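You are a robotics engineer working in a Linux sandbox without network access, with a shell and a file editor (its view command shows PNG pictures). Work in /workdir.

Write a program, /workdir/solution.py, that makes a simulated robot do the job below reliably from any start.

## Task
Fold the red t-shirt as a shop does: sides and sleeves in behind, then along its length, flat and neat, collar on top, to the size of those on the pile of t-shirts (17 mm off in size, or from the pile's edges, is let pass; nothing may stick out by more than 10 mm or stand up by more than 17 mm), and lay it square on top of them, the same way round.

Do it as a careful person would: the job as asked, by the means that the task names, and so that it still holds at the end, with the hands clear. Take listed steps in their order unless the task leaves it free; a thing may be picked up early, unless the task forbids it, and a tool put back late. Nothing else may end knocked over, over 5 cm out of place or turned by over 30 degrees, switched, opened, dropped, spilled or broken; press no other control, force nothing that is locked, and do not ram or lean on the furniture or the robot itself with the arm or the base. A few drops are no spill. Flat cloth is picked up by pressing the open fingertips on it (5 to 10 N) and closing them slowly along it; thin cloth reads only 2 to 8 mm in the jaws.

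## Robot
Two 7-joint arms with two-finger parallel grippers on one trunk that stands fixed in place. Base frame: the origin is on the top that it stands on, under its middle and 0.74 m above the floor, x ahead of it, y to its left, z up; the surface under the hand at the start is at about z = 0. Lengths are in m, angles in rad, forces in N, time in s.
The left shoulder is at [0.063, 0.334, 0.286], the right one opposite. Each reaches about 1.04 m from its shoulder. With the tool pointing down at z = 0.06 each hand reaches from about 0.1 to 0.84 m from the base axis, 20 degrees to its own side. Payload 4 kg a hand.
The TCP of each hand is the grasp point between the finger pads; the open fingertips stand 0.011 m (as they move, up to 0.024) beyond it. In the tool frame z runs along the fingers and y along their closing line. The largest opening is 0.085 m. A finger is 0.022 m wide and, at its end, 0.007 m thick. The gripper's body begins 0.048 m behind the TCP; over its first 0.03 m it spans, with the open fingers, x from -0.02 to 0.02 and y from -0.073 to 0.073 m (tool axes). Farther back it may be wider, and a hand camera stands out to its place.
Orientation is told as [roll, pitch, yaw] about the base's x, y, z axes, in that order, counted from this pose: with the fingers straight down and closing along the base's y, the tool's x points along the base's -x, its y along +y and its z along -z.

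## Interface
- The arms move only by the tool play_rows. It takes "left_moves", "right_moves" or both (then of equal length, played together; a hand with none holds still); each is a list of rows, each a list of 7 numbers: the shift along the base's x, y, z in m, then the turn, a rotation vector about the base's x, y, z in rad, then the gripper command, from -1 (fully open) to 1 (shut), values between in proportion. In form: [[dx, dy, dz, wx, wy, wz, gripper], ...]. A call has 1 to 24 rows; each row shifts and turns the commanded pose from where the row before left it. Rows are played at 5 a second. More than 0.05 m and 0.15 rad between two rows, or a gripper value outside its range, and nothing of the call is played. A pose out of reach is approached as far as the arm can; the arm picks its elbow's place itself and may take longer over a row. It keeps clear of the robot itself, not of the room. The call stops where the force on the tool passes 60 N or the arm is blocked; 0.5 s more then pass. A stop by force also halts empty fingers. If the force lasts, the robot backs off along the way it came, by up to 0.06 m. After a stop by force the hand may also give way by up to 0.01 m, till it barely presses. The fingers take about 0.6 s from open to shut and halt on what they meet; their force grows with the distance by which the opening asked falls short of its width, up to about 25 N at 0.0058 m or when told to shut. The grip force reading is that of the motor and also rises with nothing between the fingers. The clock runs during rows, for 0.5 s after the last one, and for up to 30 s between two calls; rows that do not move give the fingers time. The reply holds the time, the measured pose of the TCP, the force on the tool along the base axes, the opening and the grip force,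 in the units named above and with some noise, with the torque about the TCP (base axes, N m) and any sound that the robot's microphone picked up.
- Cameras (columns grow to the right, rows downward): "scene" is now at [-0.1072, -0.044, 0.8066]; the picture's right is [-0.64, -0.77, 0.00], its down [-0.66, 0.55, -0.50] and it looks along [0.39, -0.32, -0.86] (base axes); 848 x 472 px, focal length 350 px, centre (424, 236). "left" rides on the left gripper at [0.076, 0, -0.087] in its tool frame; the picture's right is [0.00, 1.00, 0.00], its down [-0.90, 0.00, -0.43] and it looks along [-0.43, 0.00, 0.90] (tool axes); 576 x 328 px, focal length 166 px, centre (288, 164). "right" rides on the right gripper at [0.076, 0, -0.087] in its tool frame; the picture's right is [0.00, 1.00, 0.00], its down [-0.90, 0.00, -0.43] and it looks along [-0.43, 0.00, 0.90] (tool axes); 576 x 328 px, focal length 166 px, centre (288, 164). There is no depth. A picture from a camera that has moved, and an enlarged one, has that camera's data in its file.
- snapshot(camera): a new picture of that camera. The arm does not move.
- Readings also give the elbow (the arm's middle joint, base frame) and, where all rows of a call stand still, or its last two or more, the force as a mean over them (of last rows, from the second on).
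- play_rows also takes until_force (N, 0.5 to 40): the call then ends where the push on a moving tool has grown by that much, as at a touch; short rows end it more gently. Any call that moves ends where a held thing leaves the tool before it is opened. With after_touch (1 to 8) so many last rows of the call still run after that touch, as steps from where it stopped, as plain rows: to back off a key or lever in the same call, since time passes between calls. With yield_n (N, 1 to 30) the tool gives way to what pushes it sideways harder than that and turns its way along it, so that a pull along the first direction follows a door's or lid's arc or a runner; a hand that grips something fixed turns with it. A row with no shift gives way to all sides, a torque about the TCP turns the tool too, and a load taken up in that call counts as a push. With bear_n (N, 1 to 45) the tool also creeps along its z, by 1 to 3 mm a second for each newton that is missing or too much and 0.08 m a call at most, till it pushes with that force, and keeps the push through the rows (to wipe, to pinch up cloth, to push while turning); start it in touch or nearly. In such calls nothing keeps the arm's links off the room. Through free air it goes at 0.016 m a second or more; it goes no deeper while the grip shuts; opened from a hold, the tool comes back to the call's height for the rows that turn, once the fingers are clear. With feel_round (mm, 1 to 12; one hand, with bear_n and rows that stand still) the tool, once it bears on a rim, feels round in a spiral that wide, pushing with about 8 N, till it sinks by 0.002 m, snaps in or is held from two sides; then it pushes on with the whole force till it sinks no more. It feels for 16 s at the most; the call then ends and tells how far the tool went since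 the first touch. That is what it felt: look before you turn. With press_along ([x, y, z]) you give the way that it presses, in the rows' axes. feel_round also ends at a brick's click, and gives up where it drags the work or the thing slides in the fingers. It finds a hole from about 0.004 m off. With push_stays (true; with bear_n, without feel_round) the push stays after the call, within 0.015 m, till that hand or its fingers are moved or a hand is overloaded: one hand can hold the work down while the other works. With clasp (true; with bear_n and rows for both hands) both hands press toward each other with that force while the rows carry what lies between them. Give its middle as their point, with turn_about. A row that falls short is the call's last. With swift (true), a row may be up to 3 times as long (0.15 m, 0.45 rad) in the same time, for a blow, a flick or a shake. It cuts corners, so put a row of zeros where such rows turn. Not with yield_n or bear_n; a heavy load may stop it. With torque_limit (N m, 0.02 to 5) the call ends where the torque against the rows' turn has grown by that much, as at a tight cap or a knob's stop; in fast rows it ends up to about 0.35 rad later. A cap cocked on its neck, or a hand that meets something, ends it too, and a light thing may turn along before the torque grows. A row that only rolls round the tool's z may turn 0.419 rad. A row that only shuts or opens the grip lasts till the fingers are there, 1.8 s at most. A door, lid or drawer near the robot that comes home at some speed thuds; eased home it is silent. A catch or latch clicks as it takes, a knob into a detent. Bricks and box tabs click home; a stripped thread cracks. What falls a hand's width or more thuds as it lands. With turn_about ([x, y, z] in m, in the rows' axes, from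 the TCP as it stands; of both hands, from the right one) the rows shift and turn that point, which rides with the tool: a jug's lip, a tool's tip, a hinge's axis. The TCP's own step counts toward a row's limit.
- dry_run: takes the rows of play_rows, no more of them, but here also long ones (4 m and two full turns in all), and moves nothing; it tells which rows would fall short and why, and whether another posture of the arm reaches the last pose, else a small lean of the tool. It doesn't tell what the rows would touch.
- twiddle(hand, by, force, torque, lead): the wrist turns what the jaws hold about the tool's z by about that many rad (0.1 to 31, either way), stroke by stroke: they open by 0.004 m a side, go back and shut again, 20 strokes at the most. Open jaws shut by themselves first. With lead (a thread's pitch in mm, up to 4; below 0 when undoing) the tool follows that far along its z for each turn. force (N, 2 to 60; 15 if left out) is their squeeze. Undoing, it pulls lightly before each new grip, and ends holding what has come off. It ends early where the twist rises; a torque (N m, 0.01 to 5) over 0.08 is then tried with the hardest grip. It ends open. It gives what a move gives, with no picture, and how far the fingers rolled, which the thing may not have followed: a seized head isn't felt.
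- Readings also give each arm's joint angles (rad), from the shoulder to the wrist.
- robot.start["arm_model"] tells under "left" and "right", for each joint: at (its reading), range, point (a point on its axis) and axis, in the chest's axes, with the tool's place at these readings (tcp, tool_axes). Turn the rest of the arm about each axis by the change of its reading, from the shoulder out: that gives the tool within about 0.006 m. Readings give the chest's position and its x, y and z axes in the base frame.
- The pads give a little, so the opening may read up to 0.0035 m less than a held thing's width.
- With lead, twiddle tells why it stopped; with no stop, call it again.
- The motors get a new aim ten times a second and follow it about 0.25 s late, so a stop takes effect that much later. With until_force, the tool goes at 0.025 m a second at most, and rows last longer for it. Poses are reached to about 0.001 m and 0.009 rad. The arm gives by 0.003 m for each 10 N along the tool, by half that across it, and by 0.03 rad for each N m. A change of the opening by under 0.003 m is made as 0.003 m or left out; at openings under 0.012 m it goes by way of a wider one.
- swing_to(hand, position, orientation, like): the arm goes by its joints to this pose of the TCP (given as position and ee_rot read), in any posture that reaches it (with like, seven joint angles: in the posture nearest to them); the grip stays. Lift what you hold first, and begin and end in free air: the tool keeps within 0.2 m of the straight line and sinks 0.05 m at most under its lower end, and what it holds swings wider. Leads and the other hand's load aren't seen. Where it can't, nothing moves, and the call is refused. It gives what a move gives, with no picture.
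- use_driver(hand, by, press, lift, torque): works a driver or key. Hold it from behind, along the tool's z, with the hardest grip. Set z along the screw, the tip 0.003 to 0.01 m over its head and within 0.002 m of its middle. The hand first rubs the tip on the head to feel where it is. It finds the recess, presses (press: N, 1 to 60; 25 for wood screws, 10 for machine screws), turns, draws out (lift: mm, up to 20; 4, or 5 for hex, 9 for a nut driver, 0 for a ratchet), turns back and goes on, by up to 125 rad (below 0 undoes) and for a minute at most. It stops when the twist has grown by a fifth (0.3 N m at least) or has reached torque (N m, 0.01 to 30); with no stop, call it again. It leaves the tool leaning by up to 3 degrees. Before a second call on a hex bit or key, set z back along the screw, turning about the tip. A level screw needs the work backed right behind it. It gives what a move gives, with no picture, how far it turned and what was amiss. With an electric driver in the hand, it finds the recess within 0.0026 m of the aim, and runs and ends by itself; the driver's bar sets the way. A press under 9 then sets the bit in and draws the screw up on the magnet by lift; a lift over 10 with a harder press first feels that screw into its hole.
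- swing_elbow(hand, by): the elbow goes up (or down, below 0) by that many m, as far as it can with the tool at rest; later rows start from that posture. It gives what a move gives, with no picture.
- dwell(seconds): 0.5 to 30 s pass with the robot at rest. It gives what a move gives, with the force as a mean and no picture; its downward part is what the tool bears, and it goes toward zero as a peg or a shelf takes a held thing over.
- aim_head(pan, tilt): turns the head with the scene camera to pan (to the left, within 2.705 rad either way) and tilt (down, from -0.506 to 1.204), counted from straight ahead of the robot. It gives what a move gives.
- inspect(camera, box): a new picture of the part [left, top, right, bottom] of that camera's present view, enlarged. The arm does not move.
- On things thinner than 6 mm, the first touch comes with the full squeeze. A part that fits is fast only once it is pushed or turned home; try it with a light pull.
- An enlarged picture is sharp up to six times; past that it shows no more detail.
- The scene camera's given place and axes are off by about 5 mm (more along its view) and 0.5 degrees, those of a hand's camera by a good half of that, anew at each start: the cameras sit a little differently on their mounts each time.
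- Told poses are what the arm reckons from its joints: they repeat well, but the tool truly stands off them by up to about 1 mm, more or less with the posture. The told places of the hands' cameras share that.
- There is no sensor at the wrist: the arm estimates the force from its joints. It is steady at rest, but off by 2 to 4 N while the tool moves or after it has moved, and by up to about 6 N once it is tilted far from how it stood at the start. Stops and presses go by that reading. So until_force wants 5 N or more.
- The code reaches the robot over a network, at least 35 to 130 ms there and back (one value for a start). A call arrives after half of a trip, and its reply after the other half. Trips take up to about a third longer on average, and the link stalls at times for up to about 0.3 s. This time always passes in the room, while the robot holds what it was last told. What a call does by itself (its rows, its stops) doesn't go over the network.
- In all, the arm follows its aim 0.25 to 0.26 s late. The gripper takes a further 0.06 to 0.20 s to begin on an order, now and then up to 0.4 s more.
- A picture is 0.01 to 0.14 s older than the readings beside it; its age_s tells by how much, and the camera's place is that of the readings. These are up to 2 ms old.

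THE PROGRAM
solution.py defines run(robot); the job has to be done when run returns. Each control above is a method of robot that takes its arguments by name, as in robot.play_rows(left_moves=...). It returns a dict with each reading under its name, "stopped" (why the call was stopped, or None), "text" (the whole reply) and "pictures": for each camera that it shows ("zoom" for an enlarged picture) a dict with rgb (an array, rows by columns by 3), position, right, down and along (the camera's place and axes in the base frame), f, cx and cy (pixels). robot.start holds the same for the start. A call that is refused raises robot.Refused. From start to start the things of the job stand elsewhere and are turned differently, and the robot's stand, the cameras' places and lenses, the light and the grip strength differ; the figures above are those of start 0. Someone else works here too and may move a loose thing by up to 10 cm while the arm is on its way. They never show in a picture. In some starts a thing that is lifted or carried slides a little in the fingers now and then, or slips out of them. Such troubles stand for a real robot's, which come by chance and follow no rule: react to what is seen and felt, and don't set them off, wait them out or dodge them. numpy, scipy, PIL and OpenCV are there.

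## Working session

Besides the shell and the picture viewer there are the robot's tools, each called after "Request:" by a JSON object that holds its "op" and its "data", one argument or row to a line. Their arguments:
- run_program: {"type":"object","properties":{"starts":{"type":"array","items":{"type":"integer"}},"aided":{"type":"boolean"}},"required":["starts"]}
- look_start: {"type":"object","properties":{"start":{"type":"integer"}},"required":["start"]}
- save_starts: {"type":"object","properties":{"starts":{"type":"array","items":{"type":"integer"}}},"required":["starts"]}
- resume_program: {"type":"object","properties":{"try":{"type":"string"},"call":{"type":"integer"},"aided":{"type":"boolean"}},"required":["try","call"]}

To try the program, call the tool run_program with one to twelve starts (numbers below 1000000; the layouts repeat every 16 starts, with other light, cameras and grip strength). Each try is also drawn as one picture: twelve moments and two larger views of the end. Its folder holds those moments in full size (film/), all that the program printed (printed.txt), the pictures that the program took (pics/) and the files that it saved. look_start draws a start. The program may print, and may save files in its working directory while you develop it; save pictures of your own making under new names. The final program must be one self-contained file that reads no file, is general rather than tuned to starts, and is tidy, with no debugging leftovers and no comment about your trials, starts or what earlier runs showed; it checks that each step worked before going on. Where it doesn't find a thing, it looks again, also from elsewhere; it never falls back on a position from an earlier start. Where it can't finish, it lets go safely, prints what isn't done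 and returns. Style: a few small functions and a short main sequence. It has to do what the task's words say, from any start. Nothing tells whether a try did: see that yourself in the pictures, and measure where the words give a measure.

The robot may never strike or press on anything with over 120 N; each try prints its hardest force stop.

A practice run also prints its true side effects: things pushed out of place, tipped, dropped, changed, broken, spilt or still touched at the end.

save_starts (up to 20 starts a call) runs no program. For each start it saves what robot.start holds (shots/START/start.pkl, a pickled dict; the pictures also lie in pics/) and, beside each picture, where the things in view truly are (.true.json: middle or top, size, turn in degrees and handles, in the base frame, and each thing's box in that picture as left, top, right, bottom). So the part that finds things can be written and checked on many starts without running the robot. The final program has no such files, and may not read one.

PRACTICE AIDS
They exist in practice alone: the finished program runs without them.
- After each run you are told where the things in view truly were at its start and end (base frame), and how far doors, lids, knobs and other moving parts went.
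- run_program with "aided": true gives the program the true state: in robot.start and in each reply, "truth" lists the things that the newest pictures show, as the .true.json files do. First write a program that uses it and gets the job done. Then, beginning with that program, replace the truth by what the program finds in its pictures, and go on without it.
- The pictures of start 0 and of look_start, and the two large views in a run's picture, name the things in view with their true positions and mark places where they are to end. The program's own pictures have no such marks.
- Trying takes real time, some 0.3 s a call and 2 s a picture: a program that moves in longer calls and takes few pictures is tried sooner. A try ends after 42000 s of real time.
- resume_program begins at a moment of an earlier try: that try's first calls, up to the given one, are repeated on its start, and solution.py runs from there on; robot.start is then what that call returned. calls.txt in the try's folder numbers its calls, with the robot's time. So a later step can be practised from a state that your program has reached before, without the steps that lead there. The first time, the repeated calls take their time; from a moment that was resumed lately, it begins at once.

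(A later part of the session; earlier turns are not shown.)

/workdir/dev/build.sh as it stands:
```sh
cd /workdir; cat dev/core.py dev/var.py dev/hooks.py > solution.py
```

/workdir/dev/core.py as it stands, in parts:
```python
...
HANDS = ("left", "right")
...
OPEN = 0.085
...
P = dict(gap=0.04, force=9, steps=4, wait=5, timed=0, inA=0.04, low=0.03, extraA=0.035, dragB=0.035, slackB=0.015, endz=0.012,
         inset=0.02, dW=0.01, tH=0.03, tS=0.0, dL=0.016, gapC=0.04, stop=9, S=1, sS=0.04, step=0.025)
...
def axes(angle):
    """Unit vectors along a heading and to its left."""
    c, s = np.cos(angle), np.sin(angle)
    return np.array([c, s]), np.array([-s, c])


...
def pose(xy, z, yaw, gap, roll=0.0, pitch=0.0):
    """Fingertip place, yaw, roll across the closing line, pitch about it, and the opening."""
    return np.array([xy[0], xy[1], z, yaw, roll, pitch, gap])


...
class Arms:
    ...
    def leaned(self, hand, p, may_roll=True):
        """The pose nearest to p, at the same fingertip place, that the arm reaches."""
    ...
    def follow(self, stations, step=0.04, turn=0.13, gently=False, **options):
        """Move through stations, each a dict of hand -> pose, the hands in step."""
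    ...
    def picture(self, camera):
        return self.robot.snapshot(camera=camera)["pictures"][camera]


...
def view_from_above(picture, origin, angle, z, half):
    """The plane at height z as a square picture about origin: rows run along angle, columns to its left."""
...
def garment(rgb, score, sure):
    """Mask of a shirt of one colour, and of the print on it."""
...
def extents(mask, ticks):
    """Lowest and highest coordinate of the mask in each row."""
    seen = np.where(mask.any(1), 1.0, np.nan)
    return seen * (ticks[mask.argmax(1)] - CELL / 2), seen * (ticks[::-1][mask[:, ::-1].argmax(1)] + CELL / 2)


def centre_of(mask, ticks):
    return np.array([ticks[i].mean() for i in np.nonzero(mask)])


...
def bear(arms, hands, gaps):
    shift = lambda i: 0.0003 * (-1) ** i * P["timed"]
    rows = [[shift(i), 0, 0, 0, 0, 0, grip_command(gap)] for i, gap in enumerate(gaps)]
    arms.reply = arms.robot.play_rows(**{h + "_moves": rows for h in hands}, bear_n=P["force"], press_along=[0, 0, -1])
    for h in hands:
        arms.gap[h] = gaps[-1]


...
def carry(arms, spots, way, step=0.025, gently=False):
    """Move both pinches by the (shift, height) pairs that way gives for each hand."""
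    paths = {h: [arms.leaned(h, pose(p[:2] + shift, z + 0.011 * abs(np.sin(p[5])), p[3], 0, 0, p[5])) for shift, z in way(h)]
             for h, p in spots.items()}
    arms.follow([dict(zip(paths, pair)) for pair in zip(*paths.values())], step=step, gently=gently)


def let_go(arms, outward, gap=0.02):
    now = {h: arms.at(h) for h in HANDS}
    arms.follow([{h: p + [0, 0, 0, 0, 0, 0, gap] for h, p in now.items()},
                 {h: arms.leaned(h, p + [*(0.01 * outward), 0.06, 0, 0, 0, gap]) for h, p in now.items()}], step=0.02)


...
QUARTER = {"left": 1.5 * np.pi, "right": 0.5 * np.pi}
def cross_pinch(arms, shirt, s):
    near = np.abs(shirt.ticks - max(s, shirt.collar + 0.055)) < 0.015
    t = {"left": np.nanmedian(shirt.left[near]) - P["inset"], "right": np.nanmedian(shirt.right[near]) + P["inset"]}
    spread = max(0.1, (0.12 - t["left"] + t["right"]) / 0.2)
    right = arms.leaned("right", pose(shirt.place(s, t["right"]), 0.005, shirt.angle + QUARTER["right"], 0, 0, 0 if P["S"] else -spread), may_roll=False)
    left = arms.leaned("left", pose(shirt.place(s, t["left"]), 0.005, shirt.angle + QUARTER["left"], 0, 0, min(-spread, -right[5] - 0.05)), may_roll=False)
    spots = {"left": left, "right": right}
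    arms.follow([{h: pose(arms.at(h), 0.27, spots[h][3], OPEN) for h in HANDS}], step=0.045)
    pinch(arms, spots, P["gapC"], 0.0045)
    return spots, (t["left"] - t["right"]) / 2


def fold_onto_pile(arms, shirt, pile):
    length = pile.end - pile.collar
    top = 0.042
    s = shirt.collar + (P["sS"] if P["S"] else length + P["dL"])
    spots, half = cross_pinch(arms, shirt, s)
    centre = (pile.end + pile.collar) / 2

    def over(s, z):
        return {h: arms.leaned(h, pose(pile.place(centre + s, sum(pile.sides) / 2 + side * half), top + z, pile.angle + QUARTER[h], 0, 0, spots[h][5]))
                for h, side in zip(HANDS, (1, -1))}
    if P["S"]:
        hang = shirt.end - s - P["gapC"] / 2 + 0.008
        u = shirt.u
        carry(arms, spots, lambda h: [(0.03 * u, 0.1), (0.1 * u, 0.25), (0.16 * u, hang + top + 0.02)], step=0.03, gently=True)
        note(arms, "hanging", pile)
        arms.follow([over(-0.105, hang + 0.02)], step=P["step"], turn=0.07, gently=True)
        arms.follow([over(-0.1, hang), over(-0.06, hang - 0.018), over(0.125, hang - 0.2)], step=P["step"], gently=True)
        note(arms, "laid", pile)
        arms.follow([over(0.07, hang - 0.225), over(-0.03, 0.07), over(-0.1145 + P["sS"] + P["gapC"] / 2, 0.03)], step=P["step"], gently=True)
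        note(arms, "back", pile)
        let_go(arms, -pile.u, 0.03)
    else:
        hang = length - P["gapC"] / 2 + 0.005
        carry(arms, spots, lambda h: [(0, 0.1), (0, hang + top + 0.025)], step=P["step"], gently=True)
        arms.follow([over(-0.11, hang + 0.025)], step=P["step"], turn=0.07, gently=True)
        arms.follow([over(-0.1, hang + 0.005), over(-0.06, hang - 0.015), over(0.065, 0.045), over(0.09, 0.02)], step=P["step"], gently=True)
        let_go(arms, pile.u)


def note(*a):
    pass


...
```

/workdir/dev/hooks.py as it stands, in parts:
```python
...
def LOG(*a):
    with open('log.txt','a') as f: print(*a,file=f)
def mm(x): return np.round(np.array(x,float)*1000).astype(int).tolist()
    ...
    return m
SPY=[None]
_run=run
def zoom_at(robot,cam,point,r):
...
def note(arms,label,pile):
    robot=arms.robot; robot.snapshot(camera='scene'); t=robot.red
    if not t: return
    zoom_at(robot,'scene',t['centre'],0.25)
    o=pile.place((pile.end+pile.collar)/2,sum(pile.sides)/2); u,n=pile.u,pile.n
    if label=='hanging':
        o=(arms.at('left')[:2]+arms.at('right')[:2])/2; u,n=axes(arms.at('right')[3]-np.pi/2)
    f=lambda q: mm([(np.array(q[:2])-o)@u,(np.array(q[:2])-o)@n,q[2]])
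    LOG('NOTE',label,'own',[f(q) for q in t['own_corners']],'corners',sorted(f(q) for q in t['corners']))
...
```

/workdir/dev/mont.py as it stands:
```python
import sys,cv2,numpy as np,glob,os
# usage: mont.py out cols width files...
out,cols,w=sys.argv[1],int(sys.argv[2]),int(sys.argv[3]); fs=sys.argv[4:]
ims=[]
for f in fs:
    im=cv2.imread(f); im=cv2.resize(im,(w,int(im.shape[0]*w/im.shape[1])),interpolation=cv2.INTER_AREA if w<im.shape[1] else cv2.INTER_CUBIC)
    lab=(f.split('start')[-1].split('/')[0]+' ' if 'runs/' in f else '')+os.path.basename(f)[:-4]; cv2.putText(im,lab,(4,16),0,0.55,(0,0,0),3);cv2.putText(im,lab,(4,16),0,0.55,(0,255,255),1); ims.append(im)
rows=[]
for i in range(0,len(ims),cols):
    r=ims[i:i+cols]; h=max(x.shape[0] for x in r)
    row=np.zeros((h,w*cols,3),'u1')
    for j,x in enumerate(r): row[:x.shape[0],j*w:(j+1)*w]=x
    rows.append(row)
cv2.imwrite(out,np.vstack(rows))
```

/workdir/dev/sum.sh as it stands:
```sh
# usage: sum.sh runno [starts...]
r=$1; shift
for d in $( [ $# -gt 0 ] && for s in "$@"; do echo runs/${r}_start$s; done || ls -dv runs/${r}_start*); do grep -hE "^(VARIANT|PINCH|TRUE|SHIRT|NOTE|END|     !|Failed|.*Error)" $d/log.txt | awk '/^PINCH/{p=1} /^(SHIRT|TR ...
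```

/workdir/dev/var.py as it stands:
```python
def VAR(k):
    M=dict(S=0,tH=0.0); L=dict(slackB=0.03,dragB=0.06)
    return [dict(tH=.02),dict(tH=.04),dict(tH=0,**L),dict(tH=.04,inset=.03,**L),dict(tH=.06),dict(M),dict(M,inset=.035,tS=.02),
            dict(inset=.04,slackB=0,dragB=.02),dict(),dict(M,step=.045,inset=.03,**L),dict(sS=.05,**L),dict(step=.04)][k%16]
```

Request:
{"op": "run_program", "data": {
  "starts": [0,1,2,3,4,5,6,7,8,9,10,11],
  "aided": true
}}

```text
start 0: the program ran to its end; ended at 103 s after 47 calls; force stops 0; side effects: none; picture: runs/013_start0/film.png
truly, at the start (base frame, m): red t-shirt middle [0.347, -0.293, 0.002], its own corners (two of the hem, then the upper outer ends) [[0.567, -0.474, 0.002], [0.589, -0.142, 0.002], [0.249, -0.033, 0.003], [0.216, -0.537, 0.003]], the middle of its top edge [0.144, -0.279, 0.002], 100% lying open; folded blue t-shirt middle [0.461, 0.163, 0.031], turned 63.0 degrees; folded green t-shirt middle [0.452, 0.159, 0.01], turned 60.0 degrees
truly, at the end (base frame, m): red t-shirt middle [0.477, 0.144, 0.054], its own corners (two of the hem, then the upper outer ends) [[0.358, 0.122, 0.048], [0.413, 0.236, 0.043], [0.551, 0.18, 0.059], [0.453, 0.137, 0.046]], the middle of its top edge [0.388, 0.178, 0.055], 30% lying open; label feeder middle [0.389, 0.63, 0.038], turned 90.0 degrees; folded blue t-shirt middle [0.461, 0.163, 0.031], turned 63.0 degrees; folded green t-shirt middle [0.452, 0.159, 0.01], turned 60.0 degrees; lavender soap middle [0.407, 0.754, 0.013], turned 87.0 degrees; green tea box middle [0.49, 0.754, 0.022], turned 93.0 degrees; fudge box middle [0.325, 0.754, 0.016], turned 86.0 degrees

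start 1: the program ran to its end; ended at 77 s after 29 calls; force stops 0; side effects: child tee is still touched; picture: runs/013_start1/film.png
truly, at the start (base frame, m): red t-shirt middle [0.339, -0.294, 0.002], its own corners (two of the hem, then the upper outer ends) [[0.578, -0.449, 0.002], [0.562, -0.117, 0.002], [0.212, -0.048, 0.003], [0.238, -0.552, 0.002]], the middle of its top edge [0.136, -0.304, 0.002], 100% lying open; folded blue t-shirt middle [0.414, 0.156, 0.031], turned 83.0 degrees; folded green t-shirt middle [0.404, 0.16, 0.01], turned 80.0 degrees
truly, at the end (base frame, m): red t-shirt middle [0.323, 0.09, 0.292], its own corners (two of the hem, then the upper outer ends) [[0.324, 0.0, 0.06], [0.361, 0.183, 0.065], [0.276, 0.11, 0.37], [0.253, 0.069, 0.365]], the middle of its top edge [0.296, 0.078, 0.437], 11% lying open; folded blue t-shirt middle [0.414, 0.156, 0.031], turned 83.0 degrees
EXC a move fell short

start 2: the program ran to its end; ended at 88 s after 32 calls; force stops 0; side effects: child tee is still touched; picture: runs/013_start2/film.png
truly, at the start (base frame, m): red t-shirt middle [0.345, -0.289, 0.002], its own corners (two of the hem, then the upper outer ends) [[0.589, -0.435, 0.002], [0.562, -0.103, 0.002], [0.21, -0.047, 0.003], [0.252, -0.55, 0.003]], the middle of its top edge [0.143, -0.306, 0.002], 100% lying open; folded blue t-shirt middle [0.335, 0.178, 0.031], turned 119.0 degrees; folded green t-shirt middle [0.329, 0.174, 0.01], turned 117.0 degrees
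truly, at the end (base frame, m): red t-shirt middle [0.28, 0.003, 0.296], its own corners (two of the hem, then the upper outer ends) [[0.322, -0.089, 0.061], [0.242, 0.126, 0.083], [0.248, 0.046, 0.365], [0.339, -0.124, 0.295]], the middle of its top edge [0.273, -0.023, 0.455], 12% lying open
EXC a move fell short

start 3: the program ran to its end; ended at 108 s after 47 calls; force stops 0; side effects: none; picture: runs/013_start3/film.png
truly, at the start (base frame, m): red t-shirt middle [0.351, -0.307, 0.002], its own corners (two of the hem, then the upper outer ends) [[0.569, -0.49, 0.002], [0.594, -0.158, 0.002], [0.256, -0.046, 0.003], [0.217, -0.549, 0.003]], the middle of its top edge [0.149, -0.291, 0.002], 100% lying open; folded blue t-shirt middle [0.486, 0.166, 0.031], turned 99.0 degrees; folded green t-shirt middle [0.475, 0.155, 0.01], turned 96.0 degrees
truly, at the end (base frame, m): red t-shirt middle [0.501, 0.173, 0.048], its own corners (two of the hem, then the upper outer ends) [[0.424, 0.057, 0.014], [0.395, 0.265, 0.003], [0.455, 0.192, 0.047], [0.528, 0.163, 0.047]], the middle of its top edge [0.409, 0.139, 0.047], 35% lying open; label feeder middle [0.389, 0.63, 0.038], turned 90.0 degrees; folded blue t-shirt middle [0.486, 0.166, 0.031], turned 99.0 degrees; lavender soap middle [0.407, 0.754, 0.013], turned 87.0 degrees; folded green t-shirt middle [0.475, 0.155, 0.01], turned 96.0 degrees; green tea box middle [0.49, 0.754, 0.022], turned 93.0 degrees; fudge box middle [0.325, 0.754, 0.016], turned 86.0 degrees

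start 4: the program ran to its end; ended at 77 s after 28 calls; force stops 0; side effects: child tee is still touched; picture: runs/013_start4/film.png
truly, at the start (base frame, m): red t-shirt middle [0.345, -0.322, 0.002], its own corners (two of the hem, then the upper outer ends) [[0.545, -0.525, 0.002], [0.601, -0.197, 0.002], [0.274, -0.054, 0.003], [0.189, -0.551, 0.003]], the middle of its top edge [0.145, -0.288, 0.002], 100% lying open; folded blue t-shirt middle [0.427, 0.151, 0.031], turned 105.0 degrees; folded green t-shirt middle [0.417, 0.138, 0.01], turned 102.0 degrees
truly, at the end (base frame, m): red t-shirt middle [0.342, 0.014, 0.278], its own corners (two of the hem, then the upper outer ends) [[0.383, -0.066, 0.058], [0.357, 0.115, 0.056], [0.311, 0.055, 0.329], [0.359, -0.108, 0.285]], the middle of its top edge [0.325, 0.0, 0.451], 11% lying open
EXC a move fell short

start 5: the program ran to its end; ended at 94 s after 34 calls; force stops 0; side effects: none; picture: runs/013_start5/film.png
truly, at the start (base frame, m): red t-shirt middle [0.404, -0.284, 0.002], its own corners (two of the hem, then the upper outer ends) [[0.606, -0.485, 0.002], [0.659, -0.156, 0.002], [0.331, -0.017, 0.003], [0.251, -0.515, 0.003]], the middle of its top edge [0.204, -0.252, 0.002], 100% lying open; folded blue t-shirt middle [0.491, 0.138, 0.031], turned 109.0 degrees; folded green t-shirt middle [0.482, 0.128, 0.01], turned 107.0 degrees; white wash basket middle [0.12, -0.73, 0.033], turned 90.0 degrees
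truly, at the end (base frame, m): red t-shirt middle [0.501, 0.144, 0.054], its own corners (two of the hem, then the upper outer ends) [[0.464, 0.044, 0.046], [0.421, 0.213, 0.039], [0.466, 0.137, 0.047], [0.461, 0.139, 0.053]], the middle of its top edge [0.38, 0.091, 0.037], 34% lying open; label feeder middle [0.439, 0.63, 0.038], turned 90.0 degrees; fudge box middle [0.375, 0.754, 0.016], turned 86.0 degrees; folded blue t-shirt middle [0.491, 0.138, 0.031], turned 109.0 degrees; lavender soap middle [0.457, 0.754, 0.013], turned 87.0 degrees

start 6: the program ran to its end; ended at 90 s after 35 calls; force stops 0; side effects: none; picture: runs/013_start6/film.png
truly, at the start (base frame, m): red t-shirt middle [0.335, -0.296, 0.002], its own corners (two of the hem, then the upper outer ends) [[0.578, -0.444, 0.002], [0.553, -0.112, 0.002], [0.202, -0.053, 0.003], [0.239, -0.556, 0.003]], the middle of its top edge [0.133, -0.311, 0.002], 100% lying open; folded blue t-shirt middle [0.368, 0.201, 0.031], turned 120.0 degrees; folded green t-shirt middle [0.362, 0.196, 0.01], turned 118.0 degrees
truly, at the end (base frame, m): red t-shirt middle [0.388, 0.208, 0.056], its own corners (two of the hem, then the upper outer ends) [[0.335, 0.11, 0.046], [0.268, 0.227, 0.046], [0.348, 0.198, 0.046], [0.369, 0.181, 0.046]], the middle of its top edge [0.3, 0.139, 0.043], 28% lying open; label feeder middle [0.389, 0.63, 0.038], turned 90.0 degrees; folded blue t-shirt middle [0.368, 0.201, 0.031], turned 120.0 degrees; folded green t-shirt middle [0.362, 0.196, 0.01], turned 118.0 degrees

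start 7: the program ran to its end; ended at 90 s after 32 calls; force stops 0; side effects: child tee is still touched; picture: runs/013_start7/film.png
truly, at the start (base frame, m): red t-shirt middle [0.342, -0.296, 0.002], its own corners (two of the hem, then the upper outer ends) [[0.592, -0.433, 0.002], [0.552, -0.103, 0.002], [0.198, -0.059, 0.003], [0.258, -0.56, 0.002]], the middle of its top edge [0.141, -0.32, 0.002], 100% lying open; folded blue t-shirt middle [0.385, 0.173, 0.031], turned 92.0 degrees; folded green t-shirt middle [0.375, 0.168, 0.01], turned 90.0 degrees
truly, at the end (base frame, m): red t-shirt middle [0.293, 0.123, 0.289], its own corners (two of the hem, then the upper outer ends) [[0.281, 0.086, 0.068], [0.337, 0.165, 0.061], [0.311, 0.267, 0.29], [0.286, 0.142, 0.377]], the middle of its top edge [0.268, 0.127, 0.434], 12% lying open
EXC a move fell short

start 8: the program ran to its end; ended at 62 s after 22 calls; force stops 0; side effects: none; picture: runs/013_start8/film.png
truly, at the start (base frame, m): red t-shirt middle [0.355, -0.166, 0.002], its own corners (two of the hem, then the upper outer ends) [[0.64, -0.148, 0.002], [0.429, 0.11, 0.002], [0.107, -0.043, 0.003], [0.426, -0.433, 0.003]], the middle of its top edge [0.198, -0.294, 0.002], 100% lying open; white wash basket middle [0.495, -0.679, 0.033], turned 135.0 degrees; folded blue t-shirt middle [0.179, 0.203, 0.031], turned 140.0 degrees; folded green t-shirt middle [0.176, 0.189, 0.01], turned 138.0 degrees
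truly, at the end (base frame, m): red t-shirt middle [0.275, -0.071, 0.007], its own corners (two of the hem, then the upper outer ends) [[0.455, 0.066, 0.002], [0.431, 0.097, 0.002], [0.201, -0.174, 0.001], [0.151, -0.112, 0.008]], the middle of its top edge [0.129, -0.203, 0.002], 54% lying open; folded green t-shirt middle [0.176, 0.189, 0.01], turned 138.0 degrees; folded blue t-shirt middle [0.179, 0.203, 0.031], turned 140.0 degrees; succulent middle [-0.244, -0.088, 0.053], turned -25.0 degrees
EXC a move fell short

start 9: the program ran to its end; ended at 93 s after 34 calls; force stops 0; side effects: none; picture: runs/013_start9/film.png
truly, at the start (base frame, m): red t-shirt middle [0.368, -0.26, 0.002], its own corners (two of the hem, then the upper outer ends) [[0.588, -0.441, 0.002], [0.61, -0.109, 0.002], [0.27, 0.0, 0.003], [0.237, -0.504, 0.003]], the middle of its top edge [0.165, -0.246, 0.002], 100% lying open; folded blue t-shirt middle [0.341, 0.177, 0.031], turned 123.0 degrees; folded green t-shirt middle [0.336, 0.172, 0.01], turned 120.0 degrees
truly, at the end (base frame, m): red t-shirt middle [0.355, 0.181, 0.052], its own corners (two of the hem, then the upper outer ends) [[0.317, 0.068, 0.049], [0.242, 0.213, 0.046], [0.265, 0.196, 0.055], [0.301, 0.165, 0.047]], the middle of its top edge [0.276, 0.093, 0.043], 34% lying open; label feeder middle [0.389, 0.63, 0.038], turned 90.0 degrees; folded blue t-shirt middle [0.341, 0.177, 0.031], turned 123.0 degrees; folded green t-shirt middle [0.336, 0.172, 0.01], turned 120.0 degrees; green tea box middle [0.49, 0.754, 0.022], turned 93.0 degrees

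start 10: the program ran to its end; ended at 79 s after 29 calls; force stops 0; side effects: child tee is still touched; picture: runs/013_start10/film.png
truly, at the start (base frame, m): red t-shirt middle [0.365, -0.29, 0.002], its own corners (two of the hem, then the upper outer ends) [[0.602, -0.449, 0.002], [0.59, -0.116, 0.002], [0.242, -0.042, 0.003], [0.259, -0.546, 0.003]], the middle of its top edge [0.162, -0.297, 0.002], 100% lying open; folded blue t-shirt middle [0.366, 0.137, 0.031], turned 80.0 degrees; folded green t-shirt middle [0.357, 0.14, 0.01], turned 78.0 degrees
truly, at the end (base frame, m): red t-shirt middle [0.311, -0.017, 0.289], its own corners (two of the hem, then the upper outer ends) [[0.312, -0.128, 0.064], [0.328, 0.109, 0.066], [0.302, 0.019, 0.367], [0.302, -0.155, 0.304]], the middle of its top edge [0.286, -0.028, 0.436], 12% lying open; folded blue t-shirt middle [0.366, 0.137, 0.031], turned 80.0 degrees
EXC a move fell short

start 11: the program ran to its end; ended at 78 s after 28 calls; force stops 0; side effects: child tee is still touched; picture: runs/013_start11/film.png
truly, at the start (base frame, m): red t-shirt middle [0.367, -0.323, 0.002], its own corners (two of the hem, then the upper outer ends) [[0.563, -0.53, 0.002], [0.625, -0.202, 0.002], [0.301, -0.054, 0.003], [0.207, -0.549, 0.003]], the middle of its top edge [0.168, -0.285, 0.002], 100% lying open; folded blue t-shirt middle [0.485, 0.136, 0.031], turned 90.0 degrees; folded green t-shirt middle [0.475, 0.134, 0.01], turned 87.0 degrees; white wash basket middle [0.07, -0.73, 0.033], turned 90.0 degrees
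truly, at the end (base frame, m): red t-shirt middle [0.39, 0.087, 0.287], its own corners (two of the hem, then the upper outer ends) [[0.419, -0.022, 0.062], [0.428, 0.169, 0.06], [0.356, 0.159, 0.324], [0.364, 0.053, 0.316]], the middle of its top edge [0.369, 0.083, 0.443], 12% lying open
EXC a move fell short
```

```bash
cd /workdir; for k in $(seq 0 11); do bash dev/sum.sh 013 $k | awk '/^(SHIRT|TRUE)/{n++; if(n<=2) next} {print}' | grep -v -E '^(Failed|PINCH (first|second))' | cut -c1-190 | sed 's/ *! //; s/out of reach,approached as far as the arm can//; s/ corners \[\[.*\]\]$//'; done; python3 dev/mont.py /tmp/m.png 5 380 $(for k in 0 3 5 6 9; do ls runs/013_start$k/end.png; done) $(for k in 0 3 1 4 11; do ls runs/013_start$k/pics/*_zoom.png | head -1; done)
```

```text
VARIANT 0 {'tH': 0.02}
SHIRT [299,-158] -3.8 s [-163,281] L [107,105,105,103,99,97] R [-81,-77,-73,-69,-67,-67]
TRUE  [[422,25,2],[423,38,2],[79,-25,1],[72,57,4]] neck [-147,-10] top 0.023 open 0.5
PINCH onto_pile 3.8s [('l',3.6,25),('r',3.3,25)]
PINCH onto_pile 8.0s [('r',7.5,12)]
NOTE hanging own [[12,-66,76],[22,61,58],[-24,54,318],[-40,-38,361]]
NOTE laid own [[-75,-73,49],[-81,44,43],[73,52,107],[91,-48,138]]
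NOTE back own [[-80,-83,51],[-81,44,43],[68,56,59],[-1,-26,46]]
END corners [[-67,-114],[-65,80],[95,119],[122,-104]] own [[-73,-83],[-76,43],[72,56],[5,-27]] neck [-72,-20] top 0.088
END box [-93,125,-111,117] L [49,93,105,115,109] R [-1,-111,-109,-107,-109] far [125,121,107]
VARIANT 1 {'tH': 0.04}
SHIRT [285,-176] 1.6 s [-163,275] L [109,107,107,101,99,93] R [-89,-85,-81,-79,-75,-69]
TRUE  [[430,-6,2],[413,36,1],[73,-9,1],[77,58,5]] neck [-152,-10] top 0.024 open 0.53
PINCH onto_pile 8.0s [('l',6.5,13),('r',4.0,29)]
NOTE hanging own [[13,-90,59],[-9,88,62],[-37,4,371],[-55,-56,360]]
right hand : row 13 (row 13: joint 6 at its end (1 is at the shoulder); short by 0.024 m and 0.017 rad)
VARIANT 2 {'tH': 0,'slackB': 0.03,'dragB': 0.06}
SHIRT [283,-194] 3.6 s [-163,281] L [125,127,129,125,123,123] R [-81,-79,-81,-81,-79,-75]
TRUE  [[433,-4,2],[420,91,1],[81,19,1],[87,67,4]] neck [-146,-10] top 0.023 open 0.58
PINCH onto_pile 8.2s [('l',3.2,7),('r',3.8,10)]
PINCH onto_pile 9.1s [('l',4.6,38),('r',4.9,8)]
NOTE hanging own [[5,-116,62],[12,108,84],[-14,33,366],[4,-157,297]]
right hand : row 10 (row 10: joint 6 at its end (1 is at the shoulder); short by 0.012 m and 0.017 rad)
VARIANT 3 {'tH': 0.04,'inset': 0.03,'slackB': 0.03,'dragB': 0.06}
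SHIRT [308,-209] -3.8 s [-161,277] L [119,115,113,109,107,101] R [-99,-95,-87,-83,-81,-79]
TRUE  [[426,-4,2],[414,51,1],[70,7,1],[76,48,5]] neck [-147,-8] top 0.022 open 0.57
PINCH onto_pile 8.1s [('l',4.0,11),('r',5.0,13)]
PINCH onto_pile 7.9s [('l',5.9,14)]
NOTE hanging own [[22,-119,56],[-16,81,79],[11,3,401],[11,2,350]]
right hand : row 18 (row 18: joint 6 at its end (1 is at the shoulder); short by 0.006 m and 0.017 rad)
NOTE laid own [[-79,-99,16],[-73,109,2],[133,0,181],[137,4,130]]
NOTE back own [[-80,-99,15],[-75,111,4],[-27,29,47],[40,-12,47]]
END corners [[-81,-109],[-77,122],[101,127],[108,-113]] own [[-78,-98],[-74,112],[-27,31],[41,-10]] neck [-80,-15] top 0.084
END box [-95,115,-111,125] L [111,119,125,119,117] R [-95,-99,-103,-107,-107] far [113,113,111]
VARIANT 4 {'tH': 0.06}
SHIRT [310,-194] -9.9 s [-161,279] L [115,109,105,99,91,89] R [-81,-75,-67,-59,-53,-51]
TRUE  [[402,-4,2],[415,24,2],[72,-15,1],[59,40,5]] neck [-145,-5] top 0.025 open 0.48
PINCH onto_pile 8.0s [('l',3.6,21),('r',6.4,6)]
NOTE hanging own [[29,-104,59],[24,97,55],[-16,31,325],[4,-133,286]]
right hand : row 11 (row 11: joint 6 at its end (1 is at the shoulder); short by 0.024 m and 0.035 rad)
VARIANT 5 {'S': 0,'tH': 0.0}
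SHIRT [375,-158] -8.4 s [-157,275] L [103,105,105,105,105,107] R [-89,-89,-91,-93,-93,-95]
TRUE  [[431,-37,2],[427,69,1],[85,-28,1],[89,55,5]] neck [-151,-3] top 0.02 open 0.57
PINCH onto_pile 7.9s [('l',6.9,8),('r',7.5,9)]
END corners [[-113,92],[-101,-105],[99,102],[107,-91]] own [[-56,-80],[-42,94],[-24,7],[-28,11]] neck [-120,-8] top 0.079
END box [-125,117,-107,119] L [103,109,117,109,103] R [-107,-105,-103,-97,-95] far [113,117,105]
VARIANT 6 {'S': 0,'tH': 0.0,'inset': 0.035,'tS': 0.02}
SHIRT [271,-180] 4.1 s [-161,285] L [95,99,101,101,103,103] R [-69,-77,-79,-79,-81,-79]
TRUE  [[435,-7,2],[427,57,1],[82,-26,7],[109,-68,1]] neck [-143,-7] top 0.027 open 0.51
PINCH onto_pile 8.0s [('l',8.0,13),('r',6.0,8)]
END corners [[-88,-97],[-85,87],[103,86],[116,-77]] own [[-74,-62],[-74,73],[-19,7],[-9,-18]] neck [-90,-20] top 0.085
END box [-99,123,-105,101] L [89,101,99,95,89] R [-101,-105,-103,-97,-87] far [121,121,115]
VARIANT 7 {'inset': 0.04,'slackB': 0,'dragB': 0.02}
SHIRT [273,-161] 7.5 s [-163,277] L [97,91,85,83,81,81] R [-85,-83,-83,-81,-81,-81]
TRUE  [[426,-3,2],[424,14,2],[71,-57,1],[77,63,6]] neck [-147,-3] top 0.024 open 0.48
PINCH onto_pile 8.2s [('l',4.9,11),('r',1.9,13)]
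PINCH onto_pile 8.3s [('r',4.3,8)]
NOTE hanging own [[4,-35,68],[51,51,60],[35,137,293],[4,15,375]]
right hand : row 13 (row 13: joint 6 at its end (1 is at the shoulder); short by 0.011 m and 0.017 rad)
VARIANT 8 {}
SHIRT [245,-108] 40.4 s [-161,279] L [113,107,105,101,97,93] R [-93,-89,-85,-83,-79,-75]
TRUE  [[423,-6,2],[424,33,2],[74,-25,1],[76,55,8]] neck [-150,3] top 0.021 open 0.54
left hand : row 10 (row 10: the arm would meet the robot's body; short by 0.018 m and 0.0 rad)
VARIANT 9 {'S': 0,'tH': 0.0,'step': 0.045,'inset': 0.03,'slackB': 0.03,'dragB': 0.06}
SHIRT [321,-157] -6.4 s [-165,282] L [123,127,131,127,127,127] R [-85,-81,-81,-79,-79,-79]
TRUE  [[433,0,2],[420,105,2],[84,22,1],[89,79,5]] neck [-147,-14] top 0.021 open 0.59
PINCH onto_pile 7.9s [('l',6.2,20),('r',6.2,12)]
END corners [[-89,-120],[-74,114],[105,106],[106,-95]] own [[-79,-78],[-63,84],[-53,57],[-40,12]] neck [-100,-35] top 0.076
END box [-117,115,-121,121] L [101,121,117,107,107] R [-117,-121,-115,-105,-99] far [111,115,109]
VARIANT 10 {'sS': 0.05,'slackB': 0.03,'dragB': 0.06}
SHIRT [311,-201] 1.4 s [-163,279] L [121,121,119,117,111,111] R [-87,-87,-83,-79,-75,-73]
TRUE  [[429,0,2],[418,67,1],[74,10,1],[77,65,10]] neck [-149,-7] top 0.027 open 0.57
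PINCH onto_pile 8.0s [('l',6.4,10),('r',6.4,8)]
NOTE hanging own [[-1,-141,64],[-10,92,65],[-3,13,370],[-1,-152,308]]
right hand : row 10 (row 10: joint 6 at its end (1 is at the shoulder); short by 0.019 m and 0.017 rad)
VARIANT 11 {'step': 0.04}
SHIRT [336,-196] -10.3 s [-161,279] L [115,111,109,107,103,97] R [-93,-89,-85,-81,-77,-73]
TRUE  [[424,0,2],[422,42,1],[76,-16,1],[73,54,7]] neck [-148,0] top 0.022 open 0.54
PINCH onto_pile 8.0s [('l',4.3,10),('r',6.1,13)]
NOTE hanging own [[7,-135,61],[14,111,56],[-28,61,321],[-20,-41,314]]
right hand : row 10 (row 10: joint 6 at its end (1 is at the shoulder); short by 0.025 m and 0.017 rad)
```

View /tmp/m.png

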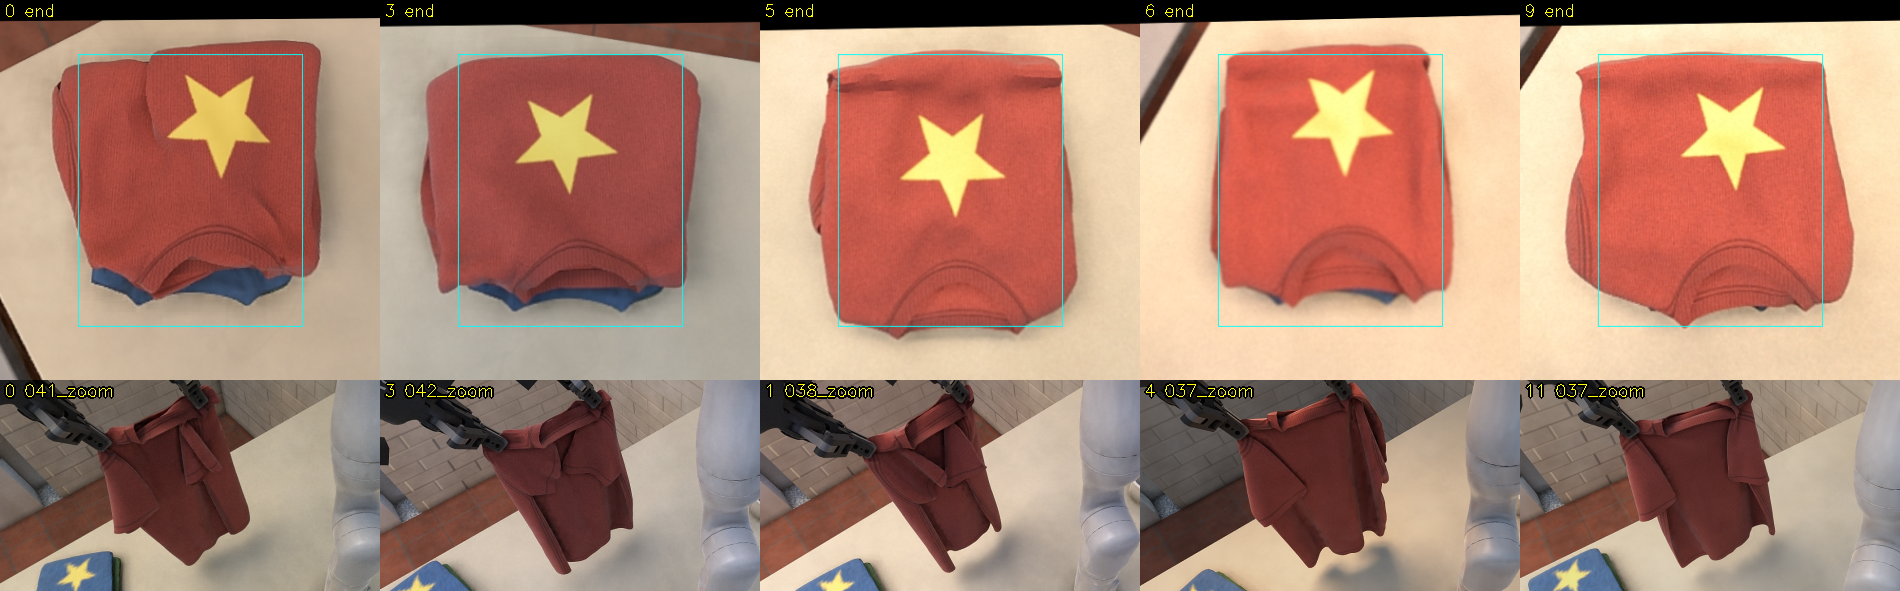

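```bash
cd /workdir
cp dev/core.py dev/core_013.py
python3 - <<'E'
import re
s=open('dev/core.py').read()
a=s.index('def fold_onto_pile('); b=s.index('def note(')
s=s[:a]+'''def see_packet(picture, near, angle):
    for final in (False, True):
        rgb, ticks = view_from_above(picture, near, angle, 0.012, 0.25)
        mask, _ = garment(rgb, redness, 0.33)
        if not final:
            near = near + centre_of(mask, ticks) @ np.array(axes(angle))
    u, n = axes(angle)
    right, left = extents(mask, ticks)
    top, bottom = extents(mask.T, ticks)
    at = lambda e, x: float(np.nanmedian(e[np.abs(ticks - x) < 0.007]))
    return SimpleNamespace(origin=near, angle=angle, u=u, n=n, rgb=rgb, ticks=ticks, left=lambda s: at(left, s), right=lambda s: at(right, s),
                           top=lambda t: at(top, t), bottom=lambda t: at(bottom, t), place=lambda s, t: near + s * u + t * n)


def fold_length(arms, shirt, pile):
    length = pile.end - pile.collar
    s = shirt.collar + length + P["dL"]
    spots, half = cross_pinch(arms, shirt, s)
    hang = length - P["gapC"] / 2 - 0.005
    d = P["dir"] * shirt.u
    start = -0.06 if P["dir"] > 0 else -0.12
    way = [(0, 0.1), (start - P["drag"], hang + 0.025)]
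    if P["land"] == "arc":
        way += [(start - P["drag"] + (hang + P["drag"]) * np.sin(a), 0.02 + (hang - 0.015) * np.cos(a)) for a in np.radians([0, 15, 30, 45, 60, 75, 90])]
    else:
        way += [(start - P["drag"], hang + 0.005), (start - P["drag"] + 0.035, hang - 0.015), (start + hang - 0.02, 0.04), (start + hang, 0.02)]
    carry(arms, spots, lambda h: [(x * d, z) for x, z in way[:2]], gently=True)
    carry(arms, spots, lambda h: [(x * d, z) for x, z in way[2:]], gently=True)
    let_go(arms, d)
    centre = (spots["left"][:2] + spots["right"][:2]) / 2 + (start + hang - 0.1) * d
    arms.follow([{"left": arms.leaned("left", pose([0.4, 0.15], 0.27, spots["left"][3], OPEN)),
                  "right": arms.leaned("right", pose(centre + 0.05 * shirt.n, 0.27, spots["right"][3], OPEN))}], step=0.045)
    return see_packet(arms.picture("right"), centre, shirt.angle)


def fold_onto_pile(arms, shirt, pile):
    packet = fold_length(arms, shirt, pile)
    d, gap, top = P["dir"], P["gapT"], 0.042
    open_end, fold_end = (packet.top, packet.bottom) if d > 0 else (packet.bottom, packet.top)
    edge = {"left": packet.left(-0.065 * d), "right": packet.right(-0.065 * d)}
    side = {"left": 1, "right": -1}
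    spots, held = {}, {}
    for h in HANDS:
        if P["along"] == "s":
            t = edge[h] - side[h] * 0.028
            s = open_end(t) + d * (gap / 2 + P["on"])
            spots[h] = pose(packet.place(s, t), 0, packet.angle + QUARTER[h], 0, -side[h] * d * P["roll"], -0.1)
            held[h] = (abs(fold_end(t) - s) - gap / 2, t)
        else:
            t = edge[h] - side[h] * (gap / 2 + P["on"])
            s = open_end(t) + d * 0.022
            spots[h] = pose(packet.place(s, t), 0, packet.angle + np.pi, 0, side[h] * max(P["roll"], 0.03), 0)
            held[h] = (abs(fold_end(t) - s), t - side[h] * (gap / 2 - 0.008))
    arms.follow([{h: pose(arms.at(h), 0.27, spots[h][3], gap) for h in HANDS}], step=0.045)
    arms.follow([{h: pose(p, z, p[3], gap, p[4], p[5]) for h, p in spots.items()} for z in (0.1, 0.018)], step=0.035)
    bear(arms, HANDS, [gap] * 8 + list(np.linspace(gap, 0.02, 4)[1:]) + [0])
    hang = (held["left"][0] + held["right"][0]) / 2
    pitch = {h: spots[h][5] for h in HANDS}
    roll = {h: 0 if P["along"] == "s" else spots[h][4] for h in HANDS}
    turned = {h: spots[h][3] - packet.angle for h in HANDS}
    inward = {h: held[h][1] - (spots[h][:2] - packet.origin) @ packet.n for h in HANDS}
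    arms.follow([{h: arms.leaned(h, pose(p[:2] + d * x * packet.u + inward[h] * packet.n, z, p[3], 0, roll[h], pitch[h])) for h, p in spots.items()}
                 for x, z in ((0.02, 0.08), (0.08, hang + top + 0.03))], step=0.025, gently=True)
    note(arms, "hanging", pile)
    centre, mid = (pile.end + pile.collar) / 2, (edge["left"] + edge["right"]) / 2

    def over(s, z):
        return {h: arms.leaned(h, pose(pile.place(centre + s + hang - held[h][0], sum(pile.sides) / 2 + held[h][1] - mid), top + z, pile.angle + turned[h], 0, roll[h], pitch[h]))
                for h in HANDS}
    arms.follow([over(0.115, hang + 0.03)], step=0.025, turn=0.07, gently=True)
    end = 0.1145 - hang
    arms.follow([over(0.115, hang + 0.005), over(0.08, hang - 0.02), over(end + 0.02, 0.045), over(end, 0.018)], step=0.025, gently=True)
    note(arms, "laid", pile)
    if P["spread"]:
        bear(arms, HANDS, [0] * 4 + list(np.linspace(0.02, gap, 3)))
    let_go(arms, 0 * pile.u, gap)


'''+s[b:]
s=s.replace('0, 0, 0 if P["S"] else -spread), may_roll=False)','0, 0, -spread), may_roll=False)')
s=re.sub(r'P = dict\(.*?\)\n','''P = dict(gap=0.04, force=10, steps=4, wait=5, timed=0, inA=0.04, low=0.03, extraA=0.035, dragB=0.015, slackB=0.0, endz=0.012,
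         inset=0.03, dW=0.006, tH=0.0, tS=0.0, dL=0.014, gapC=0.04, stop=9, dir=1, drag=0.01, land="ribbon", along="s", on=0.012, roll=0, gapT=0.045, spread=0)
''',s,flags=re.S,count=1)
open('dev/core.py','w').write(s)
h=open('dev/hooks.py').read()
h=h.replace("SPY=[None]\n","""_see_packet=see_packet
def see_packet(*a):
    m=_see_packet(*a); xs=(-.08,-.04,0,.04,.08); t=SPY[0].red
    LOG('PACKET w',mm(np.nan_to_num([m.left(x)-m.right(x) for x in xs])),'len',mm(np.nan_to_num([m.bottom(x)-m.top(x) for x in(-.05,0,.05)])))
    if t:
        f=lambda q: mm([(np.array(q[:2])-m.origin)@m.u,(np.array(q[:2])-m.origin)@m.n])
        LOG('PACKET corners',sorted(f(q) for q in t['corners']),'own',[f(q) for q in t['own_corners']],'top',t['top_z'])
    cv2.imwrite('packet.png',np.clip(m.rgb[::-1,::-1,::-1][45:-45,45:-45],0,255).astype('u1'))
    return m
SPY=[None]
""",1)
h=h.replace("o=(arms.at('left')[:2]+arms.at('right')[:2])/2; u,n=axes(arms.at('right')[3]-np.pi/2)","a,b=arms.at('left')[:2],arms.at('right')[:2]; o=(a+b)/2; n=(a-b)/np.linalg.norm(a-b); u=np.array([n[1],-n[0]])")
open('dev/hooks.py','w').write(h)
open('dev/var.py','w').write('''def VAR(k):
    E=dict(on=-0.004,roll=0.2); T=dict(along='t'); A=dict(land='arc'); D=dict(drag=0.07); R=dict(dir=-1)
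    return [dict(),dict(E,**A),dict(T,**D),dict(T,**E,**A,inset=.045),dict(R),dict(R,**E,**A),dict(A,spread=1,inset=.02),dict(R,**D,gapT=0.06),
            dict(),dict(E,**D,inset=.045),dict(T,**A,spread=1,drag=0.04),dict(T,**E,inset=.02),dict(R,**E,inset=.045)][k%16]
''')
E
sed -i 's/NOTE|END|/NOTE|END|PACKET|/' dev/sum.sh
bash dev/build.sh; python3 - <<'E'
import numpy as np
from scipy.spatial.transform import Rotation as R
# outer finger must be the lower one
for name,yaw,roll,outer in (('L s d=1',1.5*np.pi,-0.2,[-1,0]),('R s d=1',.5*np.pi,0.2,[-1,0]),('L t',np.pi,0.2,[0,1]),('R t',np.pi,-0.2,[0,-1])):
    r=R.from_euler('ZXY',[yaw,roll,0]); y=r.apply([0,1,0]); y*=np.sign(y[:2]@outer); print(name,'outer finger dz',round(y[2],2),'wrist',r.apply([0,0,1]).round(2))
E
python3 dev/mock.py 0 1 2 3 4 5 6 9 10 11 12;  grep -A8 Traceback /tmp/mock_start{0,1,2,3,4,5,6,9,10,11}/log.txt | head -30
```

```text
L s d=1 outer finger dz 0.2 wrist [ 0.2  -0.    0.98]
R s d=1 outer finger dz 0.2 wrist [ 0.2  -0.    0.98]
L t outer finger dz -0.2 wrist [0.   0.2  0.98]
R t outer finger dz -0.2 wrist [-0.   -0.2   0.98]
0 done t=82
1 done t=84
2 done t=88
3 done t=87
4 done t=87
5 done t=87
6 done t=85
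9 done t=84
10 done t=88
11 done t=87
EXC 'NoneType' object has no attribute 'origin'
12 done t=0
```

```bash
cd /workdir; sed -i 's/0, -side\[h\] \* d \* P\["roll"\], -0.1)/0, side[h] * d * P["roll"], -0.1)/' dev/core.py; sed -i 's/\]\[k%16\]/][min(k%16,12)]/' dev/var.py; bash dev/build.sh; python3 dev/mock.py 1 13
```

```text
1 done t=84
13 done t=87
```

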